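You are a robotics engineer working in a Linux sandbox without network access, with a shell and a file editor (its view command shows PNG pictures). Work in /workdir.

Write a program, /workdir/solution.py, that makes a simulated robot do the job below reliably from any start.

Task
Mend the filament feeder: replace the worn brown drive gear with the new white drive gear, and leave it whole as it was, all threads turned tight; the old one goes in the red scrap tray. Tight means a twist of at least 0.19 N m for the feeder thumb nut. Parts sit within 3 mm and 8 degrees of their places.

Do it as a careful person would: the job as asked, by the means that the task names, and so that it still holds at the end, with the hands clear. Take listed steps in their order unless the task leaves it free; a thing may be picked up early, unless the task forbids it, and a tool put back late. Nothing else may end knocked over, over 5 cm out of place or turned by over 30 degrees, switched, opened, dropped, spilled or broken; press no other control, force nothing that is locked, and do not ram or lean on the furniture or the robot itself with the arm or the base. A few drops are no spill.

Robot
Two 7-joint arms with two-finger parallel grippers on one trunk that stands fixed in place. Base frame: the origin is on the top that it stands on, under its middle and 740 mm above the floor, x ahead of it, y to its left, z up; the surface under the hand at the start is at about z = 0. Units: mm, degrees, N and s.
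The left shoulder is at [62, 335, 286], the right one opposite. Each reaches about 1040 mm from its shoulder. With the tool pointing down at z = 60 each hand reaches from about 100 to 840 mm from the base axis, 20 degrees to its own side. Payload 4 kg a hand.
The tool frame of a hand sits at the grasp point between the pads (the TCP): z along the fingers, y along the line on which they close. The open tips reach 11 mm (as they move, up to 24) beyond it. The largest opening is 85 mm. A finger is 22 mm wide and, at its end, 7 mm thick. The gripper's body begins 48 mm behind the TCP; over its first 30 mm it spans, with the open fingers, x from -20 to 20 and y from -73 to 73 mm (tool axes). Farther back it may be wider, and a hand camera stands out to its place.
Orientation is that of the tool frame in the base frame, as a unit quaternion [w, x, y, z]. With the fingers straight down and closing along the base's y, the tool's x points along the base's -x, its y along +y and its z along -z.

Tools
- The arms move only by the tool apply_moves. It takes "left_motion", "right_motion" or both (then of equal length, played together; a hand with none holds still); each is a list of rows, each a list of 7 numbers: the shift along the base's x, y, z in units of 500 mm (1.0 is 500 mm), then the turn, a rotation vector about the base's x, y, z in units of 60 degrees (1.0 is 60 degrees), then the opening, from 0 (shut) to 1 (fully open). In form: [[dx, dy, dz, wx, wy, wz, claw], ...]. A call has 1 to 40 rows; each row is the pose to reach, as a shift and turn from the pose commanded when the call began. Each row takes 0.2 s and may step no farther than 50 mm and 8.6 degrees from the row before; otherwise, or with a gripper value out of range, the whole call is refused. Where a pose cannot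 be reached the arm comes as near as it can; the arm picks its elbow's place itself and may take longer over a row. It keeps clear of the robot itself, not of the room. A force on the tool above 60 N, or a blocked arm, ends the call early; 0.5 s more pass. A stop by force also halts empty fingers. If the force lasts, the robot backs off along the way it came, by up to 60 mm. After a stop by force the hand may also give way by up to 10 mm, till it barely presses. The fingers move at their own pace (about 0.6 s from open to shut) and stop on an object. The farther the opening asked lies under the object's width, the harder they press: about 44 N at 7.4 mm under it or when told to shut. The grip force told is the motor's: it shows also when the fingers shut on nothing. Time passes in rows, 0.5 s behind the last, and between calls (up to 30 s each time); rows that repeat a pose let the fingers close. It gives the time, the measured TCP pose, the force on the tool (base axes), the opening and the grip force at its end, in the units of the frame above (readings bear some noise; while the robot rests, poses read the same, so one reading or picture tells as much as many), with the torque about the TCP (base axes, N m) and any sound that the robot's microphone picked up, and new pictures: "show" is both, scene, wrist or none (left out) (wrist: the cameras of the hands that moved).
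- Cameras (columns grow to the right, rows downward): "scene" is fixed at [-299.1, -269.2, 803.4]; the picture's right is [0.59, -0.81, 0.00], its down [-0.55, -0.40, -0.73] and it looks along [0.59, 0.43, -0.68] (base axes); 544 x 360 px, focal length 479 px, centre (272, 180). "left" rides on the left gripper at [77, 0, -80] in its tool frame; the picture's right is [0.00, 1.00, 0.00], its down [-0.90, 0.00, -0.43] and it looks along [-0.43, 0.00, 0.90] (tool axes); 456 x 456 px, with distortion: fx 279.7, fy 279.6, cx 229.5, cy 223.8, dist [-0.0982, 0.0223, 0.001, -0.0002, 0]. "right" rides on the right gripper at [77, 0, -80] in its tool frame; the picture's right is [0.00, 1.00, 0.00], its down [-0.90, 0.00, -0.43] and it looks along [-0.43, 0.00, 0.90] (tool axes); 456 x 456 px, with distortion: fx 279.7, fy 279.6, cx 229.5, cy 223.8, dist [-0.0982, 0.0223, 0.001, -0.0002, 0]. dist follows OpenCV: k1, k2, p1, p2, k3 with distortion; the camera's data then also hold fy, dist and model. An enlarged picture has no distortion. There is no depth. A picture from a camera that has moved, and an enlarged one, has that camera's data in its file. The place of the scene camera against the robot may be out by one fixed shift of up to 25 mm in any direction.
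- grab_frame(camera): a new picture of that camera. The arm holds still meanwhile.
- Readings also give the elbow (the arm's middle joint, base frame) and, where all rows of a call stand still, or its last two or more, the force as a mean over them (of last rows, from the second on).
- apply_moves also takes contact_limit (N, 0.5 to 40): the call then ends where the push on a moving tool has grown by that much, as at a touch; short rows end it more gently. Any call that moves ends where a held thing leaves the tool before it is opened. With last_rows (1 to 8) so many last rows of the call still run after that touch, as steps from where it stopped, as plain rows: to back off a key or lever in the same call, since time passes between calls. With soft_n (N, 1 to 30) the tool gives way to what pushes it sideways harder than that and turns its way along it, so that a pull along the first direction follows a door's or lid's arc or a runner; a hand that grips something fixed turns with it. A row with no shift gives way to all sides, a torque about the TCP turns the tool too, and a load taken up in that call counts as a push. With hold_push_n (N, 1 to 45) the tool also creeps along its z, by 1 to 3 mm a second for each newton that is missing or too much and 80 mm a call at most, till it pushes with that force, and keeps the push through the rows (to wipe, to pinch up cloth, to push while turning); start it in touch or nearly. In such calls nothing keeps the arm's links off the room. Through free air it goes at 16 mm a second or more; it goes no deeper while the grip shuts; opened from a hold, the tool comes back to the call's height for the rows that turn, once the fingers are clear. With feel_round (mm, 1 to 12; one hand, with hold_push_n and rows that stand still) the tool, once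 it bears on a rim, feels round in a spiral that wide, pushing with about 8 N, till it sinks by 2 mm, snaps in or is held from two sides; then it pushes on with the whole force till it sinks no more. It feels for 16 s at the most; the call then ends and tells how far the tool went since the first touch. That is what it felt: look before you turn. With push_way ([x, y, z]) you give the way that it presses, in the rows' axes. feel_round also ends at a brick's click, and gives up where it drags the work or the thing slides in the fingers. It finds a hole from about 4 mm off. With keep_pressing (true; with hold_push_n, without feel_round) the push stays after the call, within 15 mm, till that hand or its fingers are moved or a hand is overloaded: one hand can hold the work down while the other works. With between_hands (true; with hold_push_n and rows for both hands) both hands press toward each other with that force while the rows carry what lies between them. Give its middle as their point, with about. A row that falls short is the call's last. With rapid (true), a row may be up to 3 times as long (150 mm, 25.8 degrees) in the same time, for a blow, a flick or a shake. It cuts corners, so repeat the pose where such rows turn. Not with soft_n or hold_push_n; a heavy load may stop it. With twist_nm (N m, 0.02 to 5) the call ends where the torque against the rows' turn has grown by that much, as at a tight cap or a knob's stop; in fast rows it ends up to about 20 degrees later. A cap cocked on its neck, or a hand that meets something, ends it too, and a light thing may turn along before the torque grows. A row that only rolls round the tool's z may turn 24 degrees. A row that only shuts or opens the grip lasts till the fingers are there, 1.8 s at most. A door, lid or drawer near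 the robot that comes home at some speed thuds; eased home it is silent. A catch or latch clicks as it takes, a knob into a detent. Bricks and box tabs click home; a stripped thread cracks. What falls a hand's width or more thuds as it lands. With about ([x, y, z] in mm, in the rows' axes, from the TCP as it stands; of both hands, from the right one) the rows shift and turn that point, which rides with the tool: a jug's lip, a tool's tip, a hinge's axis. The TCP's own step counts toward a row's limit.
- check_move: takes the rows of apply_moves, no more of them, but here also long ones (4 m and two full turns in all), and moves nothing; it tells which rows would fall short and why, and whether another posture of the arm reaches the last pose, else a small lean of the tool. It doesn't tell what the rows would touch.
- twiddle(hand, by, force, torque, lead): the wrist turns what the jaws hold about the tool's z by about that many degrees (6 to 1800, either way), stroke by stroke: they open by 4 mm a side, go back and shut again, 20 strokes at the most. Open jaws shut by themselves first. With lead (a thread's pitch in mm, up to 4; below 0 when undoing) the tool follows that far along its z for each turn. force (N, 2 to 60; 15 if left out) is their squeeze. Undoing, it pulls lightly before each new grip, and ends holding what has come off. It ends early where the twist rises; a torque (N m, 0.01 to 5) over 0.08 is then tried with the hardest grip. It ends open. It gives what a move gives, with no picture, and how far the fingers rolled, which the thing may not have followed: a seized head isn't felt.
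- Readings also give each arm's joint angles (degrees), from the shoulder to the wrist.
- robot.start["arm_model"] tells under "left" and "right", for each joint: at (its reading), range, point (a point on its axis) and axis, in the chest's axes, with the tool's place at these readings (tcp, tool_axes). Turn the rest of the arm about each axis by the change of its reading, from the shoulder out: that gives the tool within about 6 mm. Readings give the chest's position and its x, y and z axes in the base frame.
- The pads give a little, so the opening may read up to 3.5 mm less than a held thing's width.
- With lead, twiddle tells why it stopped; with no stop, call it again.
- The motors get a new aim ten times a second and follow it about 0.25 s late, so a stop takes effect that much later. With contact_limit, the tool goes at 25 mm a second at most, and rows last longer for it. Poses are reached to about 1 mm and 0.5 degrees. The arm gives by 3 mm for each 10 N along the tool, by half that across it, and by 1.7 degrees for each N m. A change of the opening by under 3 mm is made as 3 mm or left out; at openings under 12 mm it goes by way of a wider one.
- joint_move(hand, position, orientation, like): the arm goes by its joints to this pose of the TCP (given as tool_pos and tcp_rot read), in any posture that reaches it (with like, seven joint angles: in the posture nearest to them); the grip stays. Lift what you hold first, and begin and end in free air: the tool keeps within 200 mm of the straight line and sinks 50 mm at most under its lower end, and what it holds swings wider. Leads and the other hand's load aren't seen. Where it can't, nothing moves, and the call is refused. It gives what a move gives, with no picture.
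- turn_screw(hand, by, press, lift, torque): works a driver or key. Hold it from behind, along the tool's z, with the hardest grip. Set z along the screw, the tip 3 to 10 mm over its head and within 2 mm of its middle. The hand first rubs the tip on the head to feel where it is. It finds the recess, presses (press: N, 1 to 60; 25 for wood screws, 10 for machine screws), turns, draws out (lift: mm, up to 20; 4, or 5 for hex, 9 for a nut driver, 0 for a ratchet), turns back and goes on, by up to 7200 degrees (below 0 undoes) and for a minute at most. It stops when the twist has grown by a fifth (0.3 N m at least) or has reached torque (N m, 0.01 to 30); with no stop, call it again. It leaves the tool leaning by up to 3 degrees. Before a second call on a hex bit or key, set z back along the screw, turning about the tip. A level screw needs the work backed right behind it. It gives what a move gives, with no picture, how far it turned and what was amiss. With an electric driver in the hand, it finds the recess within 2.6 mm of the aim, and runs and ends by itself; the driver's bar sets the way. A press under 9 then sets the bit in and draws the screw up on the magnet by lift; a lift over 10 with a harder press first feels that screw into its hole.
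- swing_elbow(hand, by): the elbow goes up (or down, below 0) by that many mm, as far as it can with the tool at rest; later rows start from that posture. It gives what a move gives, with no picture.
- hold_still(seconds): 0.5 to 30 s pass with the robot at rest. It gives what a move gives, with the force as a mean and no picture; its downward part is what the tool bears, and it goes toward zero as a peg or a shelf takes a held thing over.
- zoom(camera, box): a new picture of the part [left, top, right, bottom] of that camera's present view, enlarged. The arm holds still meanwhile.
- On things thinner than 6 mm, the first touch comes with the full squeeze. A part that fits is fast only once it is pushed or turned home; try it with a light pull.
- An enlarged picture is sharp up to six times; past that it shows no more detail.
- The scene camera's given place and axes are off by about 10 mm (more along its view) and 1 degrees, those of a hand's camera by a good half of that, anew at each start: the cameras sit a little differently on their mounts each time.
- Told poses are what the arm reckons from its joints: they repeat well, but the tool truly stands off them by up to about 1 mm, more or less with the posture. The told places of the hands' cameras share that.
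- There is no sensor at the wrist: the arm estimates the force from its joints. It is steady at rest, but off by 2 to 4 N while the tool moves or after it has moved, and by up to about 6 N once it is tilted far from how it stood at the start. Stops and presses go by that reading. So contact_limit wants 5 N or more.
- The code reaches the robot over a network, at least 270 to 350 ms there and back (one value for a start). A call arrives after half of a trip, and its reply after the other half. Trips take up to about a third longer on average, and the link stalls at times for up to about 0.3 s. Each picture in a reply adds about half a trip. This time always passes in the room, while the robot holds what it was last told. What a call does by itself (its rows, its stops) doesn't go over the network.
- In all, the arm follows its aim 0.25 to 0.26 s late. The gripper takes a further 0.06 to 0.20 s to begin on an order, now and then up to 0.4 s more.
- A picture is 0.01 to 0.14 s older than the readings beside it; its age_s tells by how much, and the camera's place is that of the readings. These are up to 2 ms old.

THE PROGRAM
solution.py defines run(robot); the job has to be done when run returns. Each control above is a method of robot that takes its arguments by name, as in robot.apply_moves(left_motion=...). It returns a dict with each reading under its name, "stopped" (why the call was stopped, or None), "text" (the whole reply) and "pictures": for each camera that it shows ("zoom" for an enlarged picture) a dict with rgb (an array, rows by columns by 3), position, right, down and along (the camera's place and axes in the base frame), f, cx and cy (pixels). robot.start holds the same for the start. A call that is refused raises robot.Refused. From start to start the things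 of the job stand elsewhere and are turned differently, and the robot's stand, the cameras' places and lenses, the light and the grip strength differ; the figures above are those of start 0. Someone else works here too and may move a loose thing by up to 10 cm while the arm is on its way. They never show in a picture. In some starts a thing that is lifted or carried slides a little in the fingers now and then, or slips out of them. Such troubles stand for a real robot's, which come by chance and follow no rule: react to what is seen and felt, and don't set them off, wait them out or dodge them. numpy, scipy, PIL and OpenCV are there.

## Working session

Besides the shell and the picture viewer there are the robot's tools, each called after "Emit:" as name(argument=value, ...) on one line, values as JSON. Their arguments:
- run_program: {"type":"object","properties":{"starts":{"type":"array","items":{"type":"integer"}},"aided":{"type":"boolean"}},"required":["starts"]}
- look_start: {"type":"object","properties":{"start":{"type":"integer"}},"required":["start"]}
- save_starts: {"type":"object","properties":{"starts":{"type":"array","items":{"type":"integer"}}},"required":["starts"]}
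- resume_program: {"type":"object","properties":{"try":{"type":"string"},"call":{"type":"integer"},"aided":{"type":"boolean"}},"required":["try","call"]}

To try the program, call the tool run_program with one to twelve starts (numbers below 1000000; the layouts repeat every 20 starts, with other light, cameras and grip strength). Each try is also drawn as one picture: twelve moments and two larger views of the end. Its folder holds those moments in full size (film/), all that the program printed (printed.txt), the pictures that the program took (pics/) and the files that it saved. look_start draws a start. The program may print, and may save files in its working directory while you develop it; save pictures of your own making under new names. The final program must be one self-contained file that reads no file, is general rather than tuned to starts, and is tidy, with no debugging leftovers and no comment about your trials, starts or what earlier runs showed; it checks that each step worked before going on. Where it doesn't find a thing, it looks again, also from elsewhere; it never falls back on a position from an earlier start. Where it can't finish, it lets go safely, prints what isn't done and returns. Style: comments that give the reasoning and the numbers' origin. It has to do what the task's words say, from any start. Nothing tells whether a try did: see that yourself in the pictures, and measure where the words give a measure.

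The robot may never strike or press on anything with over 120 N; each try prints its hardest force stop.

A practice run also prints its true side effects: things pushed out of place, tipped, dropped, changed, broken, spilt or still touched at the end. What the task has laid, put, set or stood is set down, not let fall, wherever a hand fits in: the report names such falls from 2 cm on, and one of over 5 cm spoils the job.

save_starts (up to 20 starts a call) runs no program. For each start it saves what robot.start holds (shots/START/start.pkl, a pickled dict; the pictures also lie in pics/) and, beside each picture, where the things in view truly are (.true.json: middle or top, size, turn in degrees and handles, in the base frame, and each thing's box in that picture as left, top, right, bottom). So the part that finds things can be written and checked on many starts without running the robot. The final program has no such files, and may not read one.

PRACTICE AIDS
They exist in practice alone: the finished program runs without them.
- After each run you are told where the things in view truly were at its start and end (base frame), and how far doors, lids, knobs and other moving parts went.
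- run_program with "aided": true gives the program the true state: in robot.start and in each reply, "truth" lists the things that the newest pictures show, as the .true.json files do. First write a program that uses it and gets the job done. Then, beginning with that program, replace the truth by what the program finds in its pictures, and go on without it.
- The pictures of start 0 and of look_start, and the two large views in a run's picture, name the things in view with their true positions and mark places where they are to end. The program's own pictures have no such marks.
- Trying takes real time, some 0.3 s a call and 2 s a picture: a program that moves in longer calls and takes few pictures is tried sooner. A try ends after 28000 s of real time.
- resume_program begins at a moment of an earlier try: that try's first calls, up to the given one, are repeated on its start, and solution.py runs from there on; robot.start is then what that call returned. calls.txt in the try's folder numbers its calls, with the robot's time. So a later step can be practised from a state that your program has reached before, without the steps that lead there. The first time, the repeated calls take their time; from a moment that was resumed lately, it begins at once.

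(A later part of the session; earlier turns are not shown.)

Emit:
run_program(starts=[130,131,132,133,134,135,136,138], aided=true)

```text
start 130: the program ran to its end; ended at 2347 s after 1222 calls; force stops 0; side effects: fe nut1 on the floor; picture: runs/027_start130/film.png
truly, at the start (base frame, mm): orange gear cover middle [235.0, 150.0, 80.0], turned -90.0 degrees; feeder thumb nut middle [235.0, 222.0, 86.0], turned -90.0 degrees; feeder thumb nut middle [235.0, 78.0, 86.0], turned -90.0 degrees; yellow feed wheel middle [235.0, 170.0, 94.0], turned -90.0 degrees; worn brown drive gear middle [235.0, 130.0, 50.0], turned -90.0 degrees; red scrap tray inside top [350.0, -250.0, 4.0], turned -90.0 degrees; leaflet middle [602.0, 94.0, 133.0], turned -95.0 degrees; gear peg middle [230.0, -50.0, 9.0], turned -90.0 degrees; red scrap tray middle [350.0, -250.0, 14.0], turned -90.0 degrees
truly, at the end (base frame, mm): steel pinion middle [235.0, 170.0, 46.0], turned -72.0 degrees; new white drive gear middle [105.0, 29.0, 16.0], turned 107.0 degrees; thrust bearing middle [132.0, 320.0, 4.0], turned 93.0 degrees; orange gear cover middle [370.0, 50.0, 6.0], turned -90.0 degrees; feeder thumb nut middle [327.0, 309.0, 7.0], turned -106.0 degrees; yellow feed wheel middle [360.0, 202.0, 10.0], turned 21.0 degrees; worn brown drive gear middle [235.0, 130.0, 50.0], turned -90.0 degrees; red scrap tray inside top [350.0, -250.0, 4.0], turned -90.0 degrees; gear peg middle [230.0, -50.0, 9.0], turned -90.0 degrees
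The feeder is mended and the old gear is in the scrap tray.

start 131: the program ran to its end; ended at 1710 s after 1004 calls; force stops 0; side effects: none; picture: runs/027_start131/film.png
truly, at the start (base frame, mm): new white drive gear middle [223.0, 36.0, 16.0], turned 82.0 degrees; orange gear cover middle [235.0, 150.0, 80.0], turned -90.0 degrees; feeder thumb nut middle [235.0, 222.0, 86.0], turned -90.0 degrees; feeder thumb nut middle [235.0, 78.0, 86.0], turned -90.0 degrees; yellow feed wheel middle [235.0, 170.0, 94.0], turned -90.0 degrees; worn brown drive gear middle [235.0, 130.0, 50.0], turned -90.0 degrees; red scrap tray inside top [350.0, -250.0, 4.0], turned -90.0 degrees; leaflet middle [593.0, 65.0, 133.0], turned -77.0 degrees; gear peg middle [230.0, -50.0, 9.0], turned -90.0 degrees; red scrap tray middle [350.0, -250.0, 14.0], turned -90.0 degrees
truly, at the end (base frame, mm): steel pinion middle [235.0, 170.0, 46.0], turned -72.0 degrees; new white drive gear middle [396.0, 67.0, 16.0], turned 30.0 degrees; thrust bearing middle [152.0, 102.0, 4.0], turned 110.0 degrees; orange gear cover middle [350.0, 198.0, 6.0], turned -90.0 degrees; feeder thumb nut middle [363.0, -50.0, 7.0], turned 73.0 degrees; feeder thumb nut middle [-56.0, 72.0, 7.0], turned 84.0 degrees; yellow feed wheel middle [321.0, -1.0, 10.0], turned 118.0 degrees; worn brown drive gear middle [235.0, 130.0, 50.0], turned -91.0 degrees; red scrap tray inside top [350.0, -250.0, 4.0], turned -90.0 degrees; gear peg middle [230.0, -50.0, 9.0], turned -90.0 degrees; leaflet middle [593.0, 65.0, 133.0], turned -77.0 degrees
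The feeder is mended and the old gear is in the scrap tray.

start 132: the program ran to its end; ended at 2024 s after 1033 calls; force stops 1, the hardest at 65 N; side effects: none; picture: runs/027_start132/film.png
truly, at the start (base frame, mm): new white drive gear middle [75.0, 191.0, 16.0], turned 67.0 degrees; orange gear cover middle [185.0, 150.0, 80.0], turned -90.0 degrees; feeder thumb nut middle [185.0, 222.0, 86.0], turned -90.0 degrees; feeder thumb nut middle [185.0, 78.0, 86.0], turned -90.0 degrees; yellow feed wheel middle [185.0, 170.0, 94.0], turned -90.0 degrees; worn brown drive gear middle [185.0, 130.0, 50.0], turned -90.0 degrees; red scrap tray inside top [300.0, -250.0, 4.0], turned -90.0 degrees; leaflet middle [489.0, 179.0, 133.0], turned -98.0 degrees; gear peg middle [180.0, -50.0, 9.0], turned -90.0 degrees; red scrap tray middle [300.0, -250.0, 14.0], turned -90.0 degrees
truly, at the end (base frame, mm): steel pinion middle [185.0, 170.0, 46.0], turned -71.0 degrees; new white drive gear middle [75.0, 191.0, 16.0], turned 67.0 degrees; orange gear cover middle [420.0, -170.0, 6.0], turned -90.0 degrees; feeder thumb nut middle [502.0, -279.0, 7.0], turned 97.0 degrees; feeder thumb nut middle [239.0, 301.0, 7.0], turned 150.0 degrees; yellow feed wheel middle [85.0, -63.0, 10.0], turned 31.0 degrees; worn brown drive gear middle [185.0, 129.0, 50.0], turned -90.0 degrees; red scrap tray inside top [300.0, -251.0, 4.0], turned -90.0 degrees; red scrap tray middle [300.0, -251.0, 14.0], turned -90.0 degrees; gear peg middle [180.0, -50.0, 9.0], turned -90.0 degrees
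The feeder is mended and the old gear is in the scrap tray.

start 133: the program ran to its end; ended at 1762 s after 879 calls; force stops 0; side effects: none; picture: runs/027_start133/film.png
truly, at the start (base frame, mm): orange gear cover middle [235.0, 150.0, 80.0], turned -90.0 degrees; feeder thumb nut middle [235.0, 222.0, 86.0], turned -90.0 degrees; feeder thumb nut middle [235.0, 78.0, 86.0], turned -90.0 degrees; yellow feed wheel middle [235.0, 170.0, 94.0], turned -90.0 degrees; worn brown drive gear middle [235.0, 130.0, 50.0], turned -90.0 degrees; red scrap tray inside top [350.0, -250.0, 4.0], turned -90.0 degrees; gear peg middle [230.0, -50.0, 9.0], turned -90.0 degrees; leaflet middle [576.0, 273.0, 133.0], turned -83.0 degrees; red scrap tray middle [350.0, -250.0, 14.0], turned -90.0 degrees
truly, at the end (base frame, mm): steel pinion middle [235.0, 170.0, 46.0], turned -72.0 degrees; orange gear cover middle [372.0, 49.0, 6.0], turned -90.0 degrees; feeder thumb nut middle [339.0, 274.0, 7.0], turned -98.0 degrees; feeder thumb nut middle [310.0, 0.0, 7.0], turned 87.0 degrees; yellow feed wheel middle [440.0, -61.0, 10.0], turned -90.0 degrees; worn brown drive gear middle [235.0, 130.0, 50.0], turned -90.0 degrees; red scrap tray inside top [350.0, -250.0, 4.0], turned -90.0 degrees; gear peg middle [230.0, -50.0, 9.0], turned -90.0 degrees; red scrap tray middle [350.0, -250.0, 14.0], turned -90.0 degrees; leaflet middle [576.0, 273.0, 133.0], turned -83.0 degrees
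The feeder is mended and the old gear is in the scrap tray.

start 134: the program ran to its end; ended at 2008 s after 968 calls; force stops 0; side effects: none; picture: runs/027_start134/film.png
truly, at the start (base frame, mm): new white drive gear middle [136.0, -32.0, 16.0], turned -20.0 degrees; orange gear cover middle [235.0, 150.0, 80.0], turned -90.0 degrees; feeder thumb nut middle [235.0, 222.0, 86.0], turned -90.0 degrees; feeder thumb nut middle [235.0, 78.0, 86.0], turned -90.0 degrees; yellow feed wheel middle [235.0, 170.0, 94.0], turned -90.0 degrees; worn brown drive gear middle [235.0, 130.0, 50.0], turned -90.0 degrees; red scrap tray inside top [350.0, -250.0, 4.0], turned -90.0 degrees; leaflet middle [619.0, 182.0, 133.0], turned -86.0 degrees; gear peg middle [230.0, -50.0, 9.0], turned -90.0 degrees; red scrap tray middle [350.0, -250.0, 14.0], turned -90.0 degrees
truly, at the end (base frame, mm): steel pinion middle [235.0, 170.0, 46.0], turned -72.0 degrees; new white drive gear middle [136.0, -32.0, 16.0], turned -20.0 degrees; thrust bearing middle [59.0, 221.0, 4.0], turned -174.0 degrees; orange gear cover middle [128.0, 150.0, 6.0], turned -90.0 degrees; feeder thumb nut middle [344.0, 271.0, 7.0], turned -93.0 degrees; feeder thumb nut middle [362.0, 60.0, 7.0], turned -91.0 degrees; yellow feed wheel middle [383.0, 142.0, 10.0], turned -88.0 degrees; worn brown drive gear middle [235.0, 130.0, 50.0], turned -91.0 degrees; gear peg middle [230.0, -50.0, 9.0], turned -90.0 degrees
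The feeder is mended and the old gear is in the scrap tray.

start 135: the program ran to its end; ended at 1613 s after 848 calls; force stops 0; side effects: none; picture: runs/027_start135/film.png
truly, at the start (base frame, mm): new white drive gear middle [85.0, 112.0, 16.0], turned 77.0 degrees; orange gear cover middle [185.0, 200.0, 80.0], turned -90.0 degrees; feeder thumb nut middle [185.0, 272.0, 86.0], turned -90.0 degrees; feeder thumb nut middle [185.0, 128.0, 86.0], turned -90.0 degrees; yellow feed wheel middle [185.0, 220.0, 94.0], turned -90.0 degrees; worn brown drive gear middle [185.0, 180.0, 50.0], turned -90.0 degrees; red scrap tray inside top [300.0, -200.0, 4.0], turned -90.0 degrees; leaflet middle [486.0, 123.0, 133.0], turned -81.0 degrees; gear peg middle [180.0, 0.0, 9.0], turned -90.0 degrees; red scrap tray middle [300.0, -200.0, 14.0], turned -90.0 degrees
truly, at the end (base frame, mm): steel pinion middle [185.0, 220.0, 46.0], turned -72.0 degrees; new white drive gear middle [271.0, -30.0, 16.0], turned 77.0 degrees; thrust bearing middle [272.0, 237.0, 4.0], turned 75.0 degrees; orange gear cover middle [380.0, -320.0, 6.0], turned -151.0 degrees; feeder thumb nut middle [318.0, 75.0, 7.0], turned 89.0 degrees; feeder thumb nut middle [290.0, 211.0, 7.0], turned -142.0 degrees; yellow feed wheel middle [260.0, 38.0, 10.0], turned -157.0 degrees; worn brown drive gear middle [185.0, 180.0, 50.0], turned -90.0 degrees; red scrap tray inside top [300.0, -200.0, 4.0], turned -90.0 degrees; red scrap tray middle [300.0, -200.0, 14.0], turned -90.0 degrees
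The feeder is mended and the old gear is in the scrap tray.

start 136: the program ran to its end; ended at 2305 s after 1271 calls; force stops 0; side effects: none; picture: runs/027_start136/film.png
truly, at the start (base frame, mm): steel pinion middle [235.0, 70.0, 46.0], turned -72.0 degrees; new white drive gear middle [92.0, -124.0, 16.0], turned -34.0 degrees; orange gear cover middle [235.0, 50.0, 80.0], turned -90.0 degrees; feeder thumb nut middle [235.0, 122.0, 86.0], turned -90.0 degrees; feeder thumb nut middle [235.0, -22.0, 86.0], turned -90.0 degrees; yellow feed wheel middle [235.0, 70.0, 94.0], turned -90.0 degrees; worn brown drive gear middle [235.0, 30.0, 50.0], turned -90.0 degrees; red scrap tray inside top [350.0, -350.0, 4.0], turned -90.0 degrees; leaflet middle [578.0, 128.0, 133.0], turned -92.0 degrees; red scrap tray middle [350.0, -350.0, 14.0], turned -90.0 degrees
truly, at the end (base frame, mm): steel pinion middle [235.0, 70.0, 46.0], turned -72.0 degrees; new white drive gear middle [92.0, -124.0, 16.0], turned -34.0 degrees; thrust bearing middle [343.0, 150.0, 4.0], turned -86.0 degrees; orange gear cover middle [130.0, 120.0, 6.0], turned -90.0 degrees; feeder thumb nut middle [238.0, 235.0, 13.0], turned -173.0 degrees; feeder thumb nut middle [121.0, 81.0, 16.0], turned 38.0 degrees; worn brown drive gear middle [235.0, 30.0, 50.0], turned -90.0 degrees; red scrap tray inside top [350.0, -350.0, 4.0], turned -90.0 degrees
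The feeder is mended and the old gear is in the scrap tray.

start 138: the program ran to its end; ended at 1744 s after 983 calls; force stops 1, the hardest at 79 N; side effects: none; picture: runs/027_start138/film.png
truly, at the start (base frame, mm): steel pinion middle [185.0, 70.0, 46.0], turned -72.0 degrees; new white drive gear middle [257.0, -182.0, 16.0], turned 87.0 degrees; orange gear cover middle [185.0, 50.0, 80.0], turned -90.0 degrees; feeder thumb nut middle [185.0, 122.0, 86.0], turned -90.0 degrees; feeder thumb nut middle [185.0, -22.0, 86.0], turned -90.0 degrees; yellow feed wheel middle [185.0, 70.0, 94.0], turned -90.0 degrees; worn brown drive gear middle [185.0, 30.0, 50.0], turned -90.0 degrees; red scrap tray inside top [300.0, -350.0, 4.0], turned -90.0 degrees; leaflet middle [524.0, -56.0, 133.0], turned -78.0 degrees; red scrap tray middle [300.0, -350.0, 14.0], turned -90.0 degrees; gear peg middle [180.0, -150.0, 9.0], turned -90.0 degrees
truly, at the end (base frame, mm): steel pinion middle [185.0, 70.0, 46.0], turned -78.0 degrees; orange gear cover middle [302.0, 20.0, 6.0], turned -91.0 degrees; worn brown drive gear middle [185.0, 30.0, 50.0], turned -90.0 degrees; red scrap tray inside top [300.0, -350.0, 4.0], turned -90.0 degrees; leaflet middle [524.0, -56.0, 133.0], turned -78.0 degrees
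Stopped: row 1 steps farther than a row can; nothing moved. Not done: drop; drop.
```

```bash
cd /workdir; for s in 130 131 132 133 134 135 136 138; do echo == $s; grep -n "RESULT\|TROUBLE\|drop failed" runs/027_start$s/log.txt | sed 's/  */ /g; s/TRUE.*//' | cut -c1-110 | awk '{k=$0; sub(/^[^ ]* [^ ]* [^ ]* /,"",k); if (k!=p) print; p=k}'; done
```

```text
== 130
164: 863.6 c324 RESULT feed wheel tumble OK 102s 
190: 930.7 c367 RESULT thumb nut by the wheel tumble OK 33s 
304: 1365.2 c609 TROUBLE the thrust bearing was not found
379: 1638.8 c762 TROUBLE deadline
400: 1641.5 c764 RESULT thrust bearing tumble FAILED deadline 672s 
513: 2098.4 c1015 TROUBLE the thumb nut by the gear was not found
541: 2159.3 c1062 TROUBLE the hand has no room there or does not reach
649: 2327.2 c1221 TROUBLE the thumb nut by the gear was not found
653: 2327.2 c1221 TROUBLE deadline
674: 2327.2 c1221 RESULT thumb nut by the gear edge FAILED deadline 657s 
== 131
137: 761.2 c274 RESULT feed wheel tumble OK 30s 
173: 870.4 c340 TROUBLE the place for the thumb nut by the wheel is taken
192: 919.0 c372 RESULT thumb nut by the wheel tumble OK 110s 
229: 980.2 c425 TROUBLE the hand has no room there or does not reach
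232: 980.2 c425 RESULT thrust bearing tumble OK 26s 
268: 1044.6 c473 TROUBLE the hand has no room there or does not reach
287: 1080.4 c496 TROUBLE the fingers did not get the thumb nut by the gear
324: 1143.7 c554 TROUBLE the hand has no room there or does not reach
375: 1222.4 c616 TROUBLE the fingers did not get the thumb nut by the gear
378: 1223.7 c617 TROUBLE stopped in row 3 (right hand): the held thing left the tool; the commanded pose is no
412: 1259.4 c656 TROUBLE the hand has no room there or does not reach
423: 1267.7 c665 RESULT thumb nut by the gear edge OK 249s 
459: 1320.7 c711 TROUBLE the hand has no room there or does not reach
506: 1419.2 c779 RESULT feed wheel edge OK 122s 
547: 1469.8 c830 TROUBLE the hand has no room there or does not reach
550: 1469.8 c830 RESULT thrust bearing edge OK 24s 
590: 1532.0 c881 TROUBLE the hand has no room there or does not reach
628: 1607.7 c938 RESULT white drive gear edge OK 99s 
665: 1701.9 c999 RESULT gear cover edge OK 62s 
== 132
159: 850.1 c321 RESULT feed wheel tumble OK 106s 
207: 990.2 c403 RESULT thumb nut by the wheel tumble OK 105s 
241: 1094.2 c461 RESULT thrust bearing tumble OK 61s 
277: 1148.4 c508 TROUBLE the hand has no room there or does not reach
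289: 1183.5 c528 RESULT thumb nut by the gear edge OK 58s 
320: 1264.9 c576 TROUBLE stopped in row 2 (right hand): the force on the tool passed its limit at 65 N (the re
327: 1285.6 c587 TROUBLE the fingers did not get the feed wheel
340: 1301.4 c602 RESULT feed wheel edge OK 87s 
363: 1335.6 c630 TROUBLE the hand has no room there or does not reach
448: 1633.7 c806 TROUBLE the right hand stays 2 mm and 0 degrees short of its aim
471: 1707.9 c849 TROUBLE the thrust bearing was not found
509: 1847.2 c924 TROUBLE the right hand stays 2 mm and 1 degrees short of its aim
563: 2014.2 c1029 TROUBLE the thrust bearing was not found
567: 2019.6 c1030 TROUBLE deadline
588: 2022.5 c1032 RESULT thrust bearing edge FAILED deadline 694s 
== 133
160: 868.9 c329 RESULT feed wheel tumble OK 104s 
187: 936.2 c371 RESULT thumb nut by the wheel tumble OK 33s 
214: 984.4 c409 TROUBLE the hand has no room there or does not reach
260: 1141.4 c501 TROUBLE the fingers did not get the thrust bearing
263: 1142.6 c502 TROUBLE stopped in row 3 (right hand): the held thing left the tool; the commanded pose is no
295: 1235.5 c559 TROUBLE the fingers did not get the thrust bearing
298: 1236.7 c560 TROUBLE stopped in row 3 (right hand): the held thing left the tool; the commanded pose is no
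336: 1354.0 c631 TROUBLE the fingers did not get the thrust bearing
339: 1355.1 c632 TROUBLE stopped in row 3 (right hand): the held thing left the tool; the commanded pose is no
454: 1756.2 c875 TROUBLE the fingers did not get the thrust bearing
457: 1757.3 c876 TROUBLE stopped in row 3 (right hand): the held thing left the tool; the commanded pose is no
458: 1757.3 c876 RESULT thrust bearing tumble FAILED stopped in row 3 (right hand): the held thing left the to
== 134
33: 70.9 c068 TROUBLE the hand has no room there or does not reach
174: 868.6 c334 RESULT feed wheel tumble OK 106s 
200: 933.0 c375 RESULT thumb nut by the wheel tumble OK 34s 
232: 1032.1 c433 RESULT thrust bearing tumble OK 65s 
280: 1180.1 c518 RESULT thumb nut by the gear edge OK 116s 
307: 1246.9 c558 RESULT feed wheel edge OK 31s 
421: 1695.0 c798 TROUBLE the thrust bearing was not found
501: 2003.2 c967 TROUBLE deadline
522: 2003.2 c967 RESULT thrust bearing edge FAILED deadline 724s 
== 135
76: 600.8 c155 TROUBLE the thumb nut by the gear does not sit in the fingers as it should
174: 887.1 c347 RESULT feed wheel tumble OK 106s 
202: 976.8 c400 TROUBLE the fingers did not get the thumb nut by the wheel
215: 997.0 c415 RESULT thumb nut by the wheel tumble OK 72s 
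266: 1158.5 c506 RESULT thrust bearing tumble OK 130s 
302: 1273.1 c571 RESULT thumb nut by the gear edge OK 78s 
357: 1394.3 c659 TROUBLE the hand has no room there or does not reach
360: 1394.3 c659 RESULT feed wheel edge OK 96s 
397: 1457.9 c708 TROUBLE the hand has no room there or does not reach
400: 1457.9 c708 RESULT thrust bearing edge OK 28s 
413: 1487.7 c725 TROUBLE the hand has no room there or does not reach
414: 1487.7 c725 drop failed the hand has no room there or does not reach
425: 1509.0 c741 RESULT white drive gear edge OK 5s 
439: 1532.1 c758 TROUBLE the hand has no room there or does not reach
440: 1532.1 c758 drop failed the hand has no room there or does not reach
510: 1609.5 c846 RESULT gear cover edge OK 48s 
== 136
182: 876.4 c342 RESULT feed wheel tumble OK 117s 
218: 984.6 c408 TROUBLE the hand has no room there or does not reach
352: 1221.6 c610 TROUBLE the thumb nut by the wheel was not found
375: 1304.3 c651 TROUBLE the hand has no room there or does not reach
474: 1438.2 c786 TROUBLE the thumb nut by the wheel was not found
478: 1465.9 c787 TROUBLE deadline
499: 1469.1 c789 RESULT thumb nut by the wheel tumble FAILED deadline 554s 
538: 1590.1 c859 RESULT thrust bearing tumble OK 91s 
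650: 2056.8 c1106 TROUBLE the thumb nut by the gear was not found
679: 2148.8 c1163 TROUBLE the hand has no room there or does not reach
734: 2298.1 c1258 TROUBLE stopped in row 13 (right hand): the arm was blocked (arm near the robot's body); the
747: 2298.1 c1270 TROUBLE the hand has no room there or does not reach
748: 2298.1 c1270 TROUBLE the thumb nut by the gear was not found
752: 2298.1 c1270 TROUBLE deadline
773: 2298.1 c1270 RESULT thumb nut by the gear edge FAILED deadline 676s 
== 138
118: 701.0 c241 TROUBLE the fingers did not get the feed wheel
119: 701.0 c241 drop failed the fingers did not get the feed wheel
141: 746.6 c276 RESULT feed wheel tumble OK 44s 
167: 808.9 c320 RESULT thumb nut by the wheel tumble OK 35s 
191: 867.9 c357 TROUBLE the right hand stays 2 mm and 1 degrees short of its aim
198: 886.9 c370 TROUBLE the right hand stays 3 mm and 1 degrees short of its aim
312: 1262.3 c587 TROUBLE the right hand stays 2 mm and 0 degrees short of its aim
324: 1299.7 c607 TROUBLE the thrust bearing was not found
328: 1305.3 c608 TROUBLE deadline
353: 1308.1 c610 RESULT thrust bearing tumble FAILED deadline 463s 
381: 1371.3 c652 RESULT thumb nut by the gear edge OK 29s 
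442: 1488.0 c743 TROUBLE the hand has no room there or does not reach
446: 1497.9 c747 RESULT feed wheel edge OK 94s 
488: 1541.1 c795 TROUBLE the hand has no room there or does not reach
594: 1650.1 c913 TROUBLE stopped in row 1 (right hand): the force on the tool passed its limit at 79 N (the re
599: 1657.8 c918 TROUBLE stopped in row 10 (right hand): the arm was blocked (hand on something outside); the 
603: 1660.6 c921 TROUBLE the hand has no room there or does not reach
645: 1742.6 c979 TROUBLE stopped in row 1 (right hand): the arm was blocked (hand on something outside); the c
```

```bash
cd /workdir/runs; f() { sed -n "$2" 027_start$1/log.txt | grep -v "whole\|check:\|swing" | sed 's/  */ /g; s/ J \[.*//' | cut -c1-${3:-170}; echo; }; echo 130; grep -n DROPPED 027_start130/log.txt | cut -c1-100; f 130 '208,262p' | grep -v travel; echo 132; f 132 '305,340p'; echo 138; f 138 '575,660p' 
```

```text
130
124:  760.1 c258 DROPPED feed wheel tumble [350.2, 180.4, 90.3]
175:  896.0 c345 DROPPED thumb nut by the wheel tumble [329.3, 270.1, 89.5]
201:  967.3 c388 DROPPED thrust bearing tumble [130.5, 131.6, 90.0]
413: 1669.0 c783 DROPPED thumb nut by the gear edge [202.1, 92.7, 135.2]
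 983.8 c399 search thrust bearing . [130.58, 151.26, 0.0]
 983.8 c399 see_lying thrust bearing [308.0, -200.0, 0.0]
 1005.9 c412 any_pose 3.2s near [308.0, -200.0, 3.5]
 1005.9 c412 = accept False thrust bearing m0.10 mid [311.53, -202.96, 24.11] R(h-26.4 t13.6) TRUE [([132.0, 320.0, 4.0], 93.0, 180)]
 1005.9 c412 see_lying thrust bearing [394.0, -344.0, 0.0]
 1027.6 c424 any_pose 3.4s near [394.0, -344.0, 3.5]
 1027.6 c424 = accept False thrust bearing m-0.02 mid [374.23, -323.62, 7.06] R(h-0.0 t0.0) TRUE [([132.0, 320.0, 4.0], 93.0, 180)]
 1027.6 c424 see_lying thrust bearing [326.0, -344.0, 0.0]
 1056.2 c438 any_pose 3.2s near [326.0, -344.0, 3.5]
 1056.2 c438 = accept False thrust bearing m-0.10 mid [326.0, -344.0, 7.0] R(h0.0 t0.0) TRUE [([132.0, 320.0, 4.0], 93.0, 180)]
 1056.2 c438 see_lying thrust bearing [310.0, -306.0, 0.0]
 1082.5 c451 any_pose 3.3s near [310.0, -306.0, 3.5]
 1082.5 c451 = accept False thrust bearing m0.06 mid [299.62, -292.45, 11.14] R(h174.9 t87.2) TRUE [([132.0, 320.0, 4.0], 93.0, 180)]
 1082.5 c451 survey False
 1126.6 c477 search thrust bearing . [130.58, 151.26, 0.0]
 1126.6 c477 see_lying thrust bearing [354.0, 26.0, 0.0]
 1151.5 c492 any_pose 3.3s near [354.0, 26.0, 3.5]
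 1151.5 c492 = accept False thrust bearing m0.18 mid [353.95, 23.2, 12.64] R(h-6.5 t89.2) TRUE []
 1151.5 c492 see_lying thrust bearing [390.0, -200.0, 0.0]
 1177.2 c505 any_pose 3.7s near [390.0, -200.0, 3.5]
 1177.2 c505 = accept False thrust bearing m0.11 mid [376.6, -188.62, 12.34] R(h89.4 t87.5) TRUE []
 1177.2 c505 see_lying thrust bearing [310.0, -198.0, 0.0]

132
 1216.0 c550 = travel ([115.63, 66.28, 250.36] 90.08 0.00)
 1221.1 c553 = travel ([99.8, 91.86, 250.36] -29.92 0.00)
 1221.1 c554 search feed wheel . [115.1, 83.64, 0.0]
 1221.1 c554 see_lying feed wheel [86.0, -60.0, 0.0]
 1227.9 c557 = travel ([86.52, -67.76, 303.86] 90.08 0.00)
 1234.4 c561 = travel ([79.02, -56.57, 303.86] -29.92 0.00)
 1245.2 c566 = travel ([92.46, -55.67, 303.86] 210.08 0.00)
 1246.5 c568 any_pose 2.9s near [86.0, -60.0, 9.5]
 1246.5 c568 = accept True feed wheel m0.56 mid [85.11, -64.07, 12.77] R(h-33.4 t180.0)
 1260.6 c574 = travel ([89.79, -64.06, 29.79] 0.08 12)
 1264.9 c576 apply_moves {} [90.9, -63.3, 34.1] w 15.6 F [2.2, -1.2, 4.4] T [0.24, 0.08, -0.05] ['stopped in row 2 (right hand): the force on the tool passed its limit at
 1264.9 c576 TROUBLE stopped in row 2 (right hand): the force on the tool passed its limit at 65 N (the readings are from after the stop); the commanded pose is now the m
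 1264.9 c576 free_hand
 1268.2 c578 take_off feed wheel
 1268.2 c578 locate feed wheel
 1274.1 c581 = travel ([85.72, -141.43, 351.63] 90.08 0.00)
 1275.5 c583 = accept True feed wheel m0.38 mid [85.41, -66.62, 31.77] R(h-32.9 t0.0)
 1281.5 c585 = travel ([91.15, -69.92, 54.37] -29.92 16)
 1285.6 c587 TROUBLE the fingers did not get the feed wheel
 1285.6 c587 free_hand
 1287.0 c588 take_off feed wheel
 1287.0 c588 locate feed wheel
 1291.7 c590 = travel ([86.03, -143.98, 151.63] 90.08 0.00)
 1293.0 c592 = accept False feed wheel m0.19 mid [85.06, -64.86, 31.77] R(h-8.9 t0.0)
 1295.5 c594 = travel ([85.94, -83.98, 250.36] 90.08 0.00)
 1297.6 c597 = travel ([85.94, -83.98, 250.36] 90.08 0.00)
 1297.6 c598 search feed wheel . [85.41, -66.62, 22.27]
 1300.0 c600 = travel ([86.61, -141.36, 129.36] 90.08 0.00)
 1301.4 c602 = accept True feed wheel m0.38 mid [84.36, -65.02, 9.5] R(h-32.9 t0.0) TRUE [([85.0, -63.0, 10.0], 31.0, 180)]
 1301.4 c602 RESULT feed wheel edge OK 87s TRUE [([85.0, -63.0, 10.0], 31.0, 180)]

138
 1623.4 c897 search white drive gear . [167.77, 83.6, 0.0]
 1623.4 c897 see_lying white drive gear [560.0, -296.0, -0.0]
 1630.7 c900 = travel ([560.36, -294.23, 331.27] 89.91 0.00)
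 1637.2 c904 = travel ([561.35, -297.19, 331.27] -30.09 0.00)
 1640.1 c909 TROUBLE the hand has no room there or does not reach
 1640.1 c909 any_pose 1.2s near [560.0, -296.0, 16.0]
 1640.1 c909 = accept False white drive gear m0.08 mid [565.86, -272.52, 28.86] R(h57.4 t103.4) TRUE [([-98.0, 193.0, 16.0], 33.0, 180)]
 1640.1 c909 see_lying white drive gear [690.0, -266.0, -0.0]
 1650.1 c913 apply_moves {} [659.6, -272.7, 344.6] w 78.4 F [-5.0, -0.5, 0.8] T [-0.01, -0.35, 0.0] ['stopped in row 1 (right hand): the force on the tool passed its limi
 1650.1 c913 TROUBLE stopped in row 1 (right hand): the force on the tool passed its limit at 79 N (the readings are from after the stop); the commanded pose is now the m
 1657.8 c918 apply_moves {} [645.4, -239.8, 351.9] w 85.2 F [-2.4, -0.9, 2.1] T [0.22, -0.41, 0.12] ['stopped in row 10 (right hand): the arm was blocked (hand on somethi
 1657.8 c918 TROUBLE stopped in row 10 (right hand): the arm was blocked (hand on something outside); the commanded pose is now the measured one
 1660.6 c921 TROUBLE the hand has no room there or does not reach
 1660.6 c921 see_lying white drive gear [558.0, 158.0, -0.0]
 1660.6 c924 TROUBLE the hand has no room there or does not reach
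 1660.6 c927 TROUBLE the hand has no room there or does not reach
 1660.6 c929 TROUBLE the hand has no room there or does not reach
 1660.6 c929 see_lying white drive gear [478.0, 178.0, -0.0]
 1670.2 c935 = travel ([478.36, 179.77, 231.27] 89.91 0.00)
 1671.5 c940 TROUBLE the hand has no room there or does not reach
 1671.5 c942 TROUBLE the hand has no room there or does not reach
 1671.5 c942 survey True
 1734.2 c975 search white drive gear . [167.77, 83.6, 0.0]
 1734.2 c975 see_lying white drive gear [682.0, -274.0, -0.0]
 1742.6 c979 apply_moves {} [655.5, -273.2, 340.7] w 84.0 F [-13.3, -0.1, -1.5] T [0.11, -0.5, 0.09] ['stopped in row 1 (right hand): the arm was blocked (hand on somethi
 1742.6 c979 TROUBLE stopped in row 1 (right hand): the arm was blocked (hand on something outside); the commanded pose is now the measured one
 1742.6 c982 free_hand
 1742.6 c982 end
```

```bash
cd /workdir/runs; f() { sed -n "$2" 027_start$1/log.txt | grep -v "whole\|check:\|swing" | sed 's/  */ /g; s/ J \[.*//' | cut -c1-${3:-170}; echo; }; echo 133; f 133 '215,264p' | grep "accept\|TROU\|DROP"; f 133 '256,262p'; for k in "134 308,380p" "132 364,420p" "138 168,215p" "136 200,260p" "136 545,600p"; do echo $k; f $k | grep "accept\|TROU\|DROP" | head -5; done; python3 -c "
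import cv2,numpy as np
a=[cv2.imread(p) for p in ['/workdir/runs/027_start138/film/'+sorted(__import__('os').listdir('/workdir/runs/027_start138/film'))[k] for k in (0,-1)]]
cv2.imwrite('/workdir/pics/a.png',np.hstack([cv2.resize(x,(640,int(640*x.shape[0]/x.shape[1]))) for x in a]))"
```

```text
133
 990.3 c419 TROUBLE the hand has no room there or does not reach
 1015.2 c432 = accept False thrust bearing m0.07 mid [313.71, -201.82, 25.89] R(h-29.1 t12.2) TRUE [([131.0, 251.0, 4.0], -100.0, 0)]
 1036.5 c444 = accept False thrust bearing m-0.10 mid [396.0, -348.0, 7.0] R(h0.0 t0.0) TRUE [([131.0, 251.0, 4.0], -100.0, 0)]
 1065.6 c458 = accept False thrust bearing m-0.10 mid [326.0, -346.0, 7.0] R(h0.0 t0.0) TRUE [([131.0, 251.0, 4.0], -100.0, 0)]
 1130.1 c497 = accept True thrust bearing m0.35 mid [354.1, 21.7, 14.24] R(h-179.7 t79.8) TRUE []
 1141.4 c501 TROUBLE the fingers did not get the thrust bearing
 1142.6 c502 TROUBLE stopped in row 3 (right hand): the held thing left the tool; the commanded pose is now the measured one
 1128.8 c495 = travel ([362.65, 24.43, 90.5] 210.07 0.00)
 1130.1 c497 any_pose 3.2s near [354.0, 20.0, 3.5]
 1130.1 c497 = accept True thrust bearing m0.35 mid [354.1, 21.7, 14.24] R(h-179.7 t79.8) TRUE []
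 1136.1 c499 = travel ([348.24, 21.83, 34.82] 178.73 16)
 1141.4 c501 TROUBLE the fingers did not get the thrust bearing
 1141.4 c501 free_hand
 1142.6 c502 apply_moves {} [348.2, 22.9, 54.2] w 0.0 F [-0.4, -1.8, 0.0] T [0.42, 0.22, -0.06] ['stopped in row 3 (right hand): the held thing left the tool; the command

134 308,380p
 1256.4 c562 = accept True thrust bearing m0.85 mid [349.76, 136.86, 3.5] R(h-0.6 t0.0)
 1278.0 c576 DROPPED thrust bearing edge [185.8, 130.5, 133.4]
 1311.7 c596 = accept False thrust bearing m0.02 mid [121.12, 129.62, 3.5] R(h-0.0 t0.0) TRUE [([59.0, 221.0, 4.0], -174.0, 180)]
 1340.5 c610 = accept False thrust bearing m-0.03 mid [127.31, 177.75, 6.79] R(h0.0 t0.0) TRUE [([59.0, 221.0, 4.0], -174.0, 180)]
 1369.7 c625 = accept False thrust bearing m0.06 mid [313.38, -202.85, 25.91] R(h0.0 t0.0) TRUE [([59.0, 221.0, 4.0], -174.0, 180)]
132 364,420p
 1335.6 c632 TROUBLE the hand has no room there or does not reach
 1335.6 c633 TROUBLE the hand has no room there or does not reach
 1361.6 c647 = accept False thrust bearing m0.08 mid [261.39, -203.78, 25.75] R(h-31.5 t10.8) TRUE [([116.0, 277.0, 4.0], -19.0, 0)]
 1383.1 c659 = accept False thrust bearing m0.00 mid [333.54, -323.99, 8.23] R(h91.5 t69.9) TRUE [([116.0, 277.0, 4.0], -19.0, 0)]
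 1414.1 c676 = accept False thrust bearing m-0.10 mid [268.0, -348.0, 7.0] R(h0.0 t0.0) TRUE [([116.0, 277.0, 4.0], -19.0, 0)]
138 168,215p
 821.6 c325 = accept True thrust bearing m0.82 mid [279.55, 239.92, 3.5] R(h98.0 t0.0) TRUE [([280.0, 240.0, 4.0], -90.0, 0)]
 844.1 c341 DROPPED thrust bearing tumble [301.0, 250.4, 89.7]
 867.9 c357 TROUBLE the right hand stays 2 mm and 1 degrees short of its aim
 886.9 c370 TROUBLE the right hand stays 3 mm and 1 degrees short of its aim
 916.4 c385 = accept False thrust bearing m0.02 mid [294.17, -1.8, 3.5] R(h0.0 t0.0)
136 200,260p
 951.5 c386 = accept False thumb nut by the wheel m0.16 mid [238.52, 232.02, 14.14] R(h-68.4 t157.5) TRUE [([238.0, 235.0, 13.0], -173.0, 90), ([310.0, -89.0, 7.0], 89.0,
 984.6 c405 = accept False thumb nut by the wheel m0.21 mid [19.25, 30.79, 35.77] R(h-30.7 t79.6) TRUE [([238.0, 235.0, 13.0], -173.0, 90), ([310.0, -89.0, 7.0], 89.0, 0)
 984.6 c408 TROUBLE the hand has no room there or does not reach
 984.6 c411 TROUBLE the hand has no room there or does not reach
 984.6 c414 TROUBLE the hand has no room there or does not reach
136 545,600p
 1620.8 c877 DROPPED thumb nut by the gear edge [204.3, 45.8, 135.4]
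 1655.5 c898 = accept False thumb nut by the gear m0.27 mid [120.35, 81.61, 16.59] R(h-1.3 t160.4) TRUE [([238.0, 235.0, 13.0], -173.0, 90), ([121.0, 81.0, 16.0], 38.0, 1
 1686.5 c913 = accept False thumb nut by the gear m0.03 mid [97.89, -125.53, 8.44] R(h-16.2 t180.0) TRUE [([238.0, 235.0, 13.0], -173.0, 90), ([121.0, 81.0, 16.0], 38.0, 
 1720.2 c932 = accept False thumb nut by the gear m0.03 mid [46.71, 21.29, 37.79] R(h169.7 t89.6) TRUE [([238.0, 235.0, 13.0], -173.0, 90), ([121.0, 81.0, 16.0], 38.0, 15
 1748.9 c945 = accept False thumb nut by the gear m0.18 mid [209.73, -2.34, 37.4] R(h77.3 t102.5) TRUE [([238.0, 235.0, 13.0], -173.0, 90), ([121.0, 81.0, 16.0], 38.0, 15
```

View /workdir/pics/a.png

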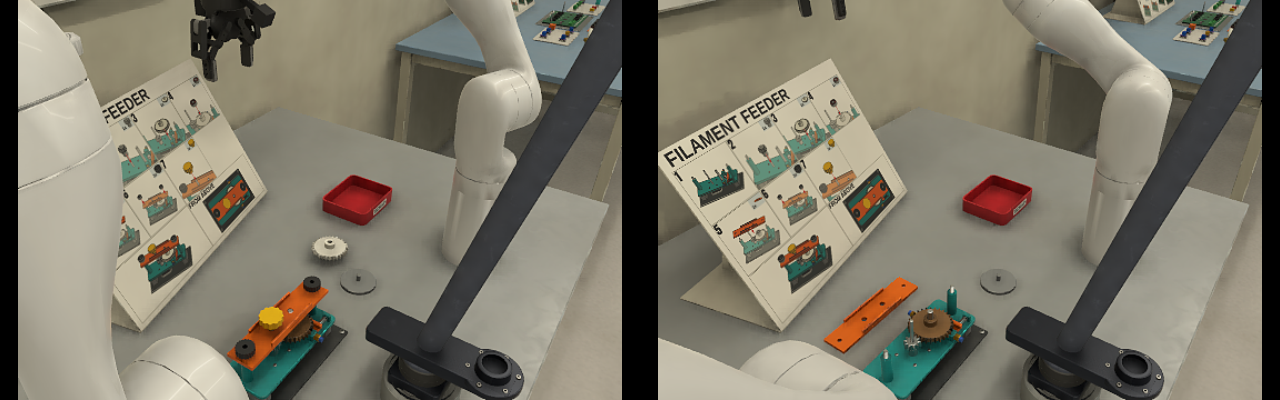

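```bash
cd /workdir; python3 - <<'EOF'
import pickle,glob,numpy as np,cv2
rows=[]
for r in sorted(glob.glob('runs/027_*'))+sorted(glob.glob('runs/025_*'))[:4]+['runs/025_start145']:
    st=pickle.loads(pickle.load(open(r+'/states.pkl','rb'))[1]); F,p=st['job'][:2]
    bare=F==0
    xs=-100+2*np.flatnonzero(bare.sum(1)>25); ys=-620+2*np.flatnonzero(bare.sum(0)>25)
    print(r[-3:],np.round(p),xs.min(),xs.max(),ys.min(),ys.max())
    rows.append(cv2.resize(np.where(F==0,0,60+F*0.69).astype('uint8')[::-1,::-1],None,fx=.5,fy=.5))
cv2.imwrite('pics/a.png',np.vstack([np.hstack(rows[i:i+4]) for i in (0,4,8)]))
EOF
```

```text
130 [235. 150.   0.] -100 760 -620 502
131 [234. 150.   0.] -100 760 -620 488
132 [185. 148.   0.] -100 718 -620 488
133 [236. 150.   0.] -100 760 -620 496
134 [236. 150.   0.] -100 760 -620 494
135 [184. 200.   0.] -100 718 -620 512
136 [234.  51.   0.] -100 760 -620 512
138 [186.  50.   0.] -100 718 -620 504
140 [186. 200.   0.] -100 718 -620 494
141 [184. 200.   0.] -100 720 -526 494
142 [236. 199.   0.] -100 760 -620 472
143 [236. 149.   0.] -100 760 -620 502
145 [137.  50.   0.] -100 670 -620 480
```

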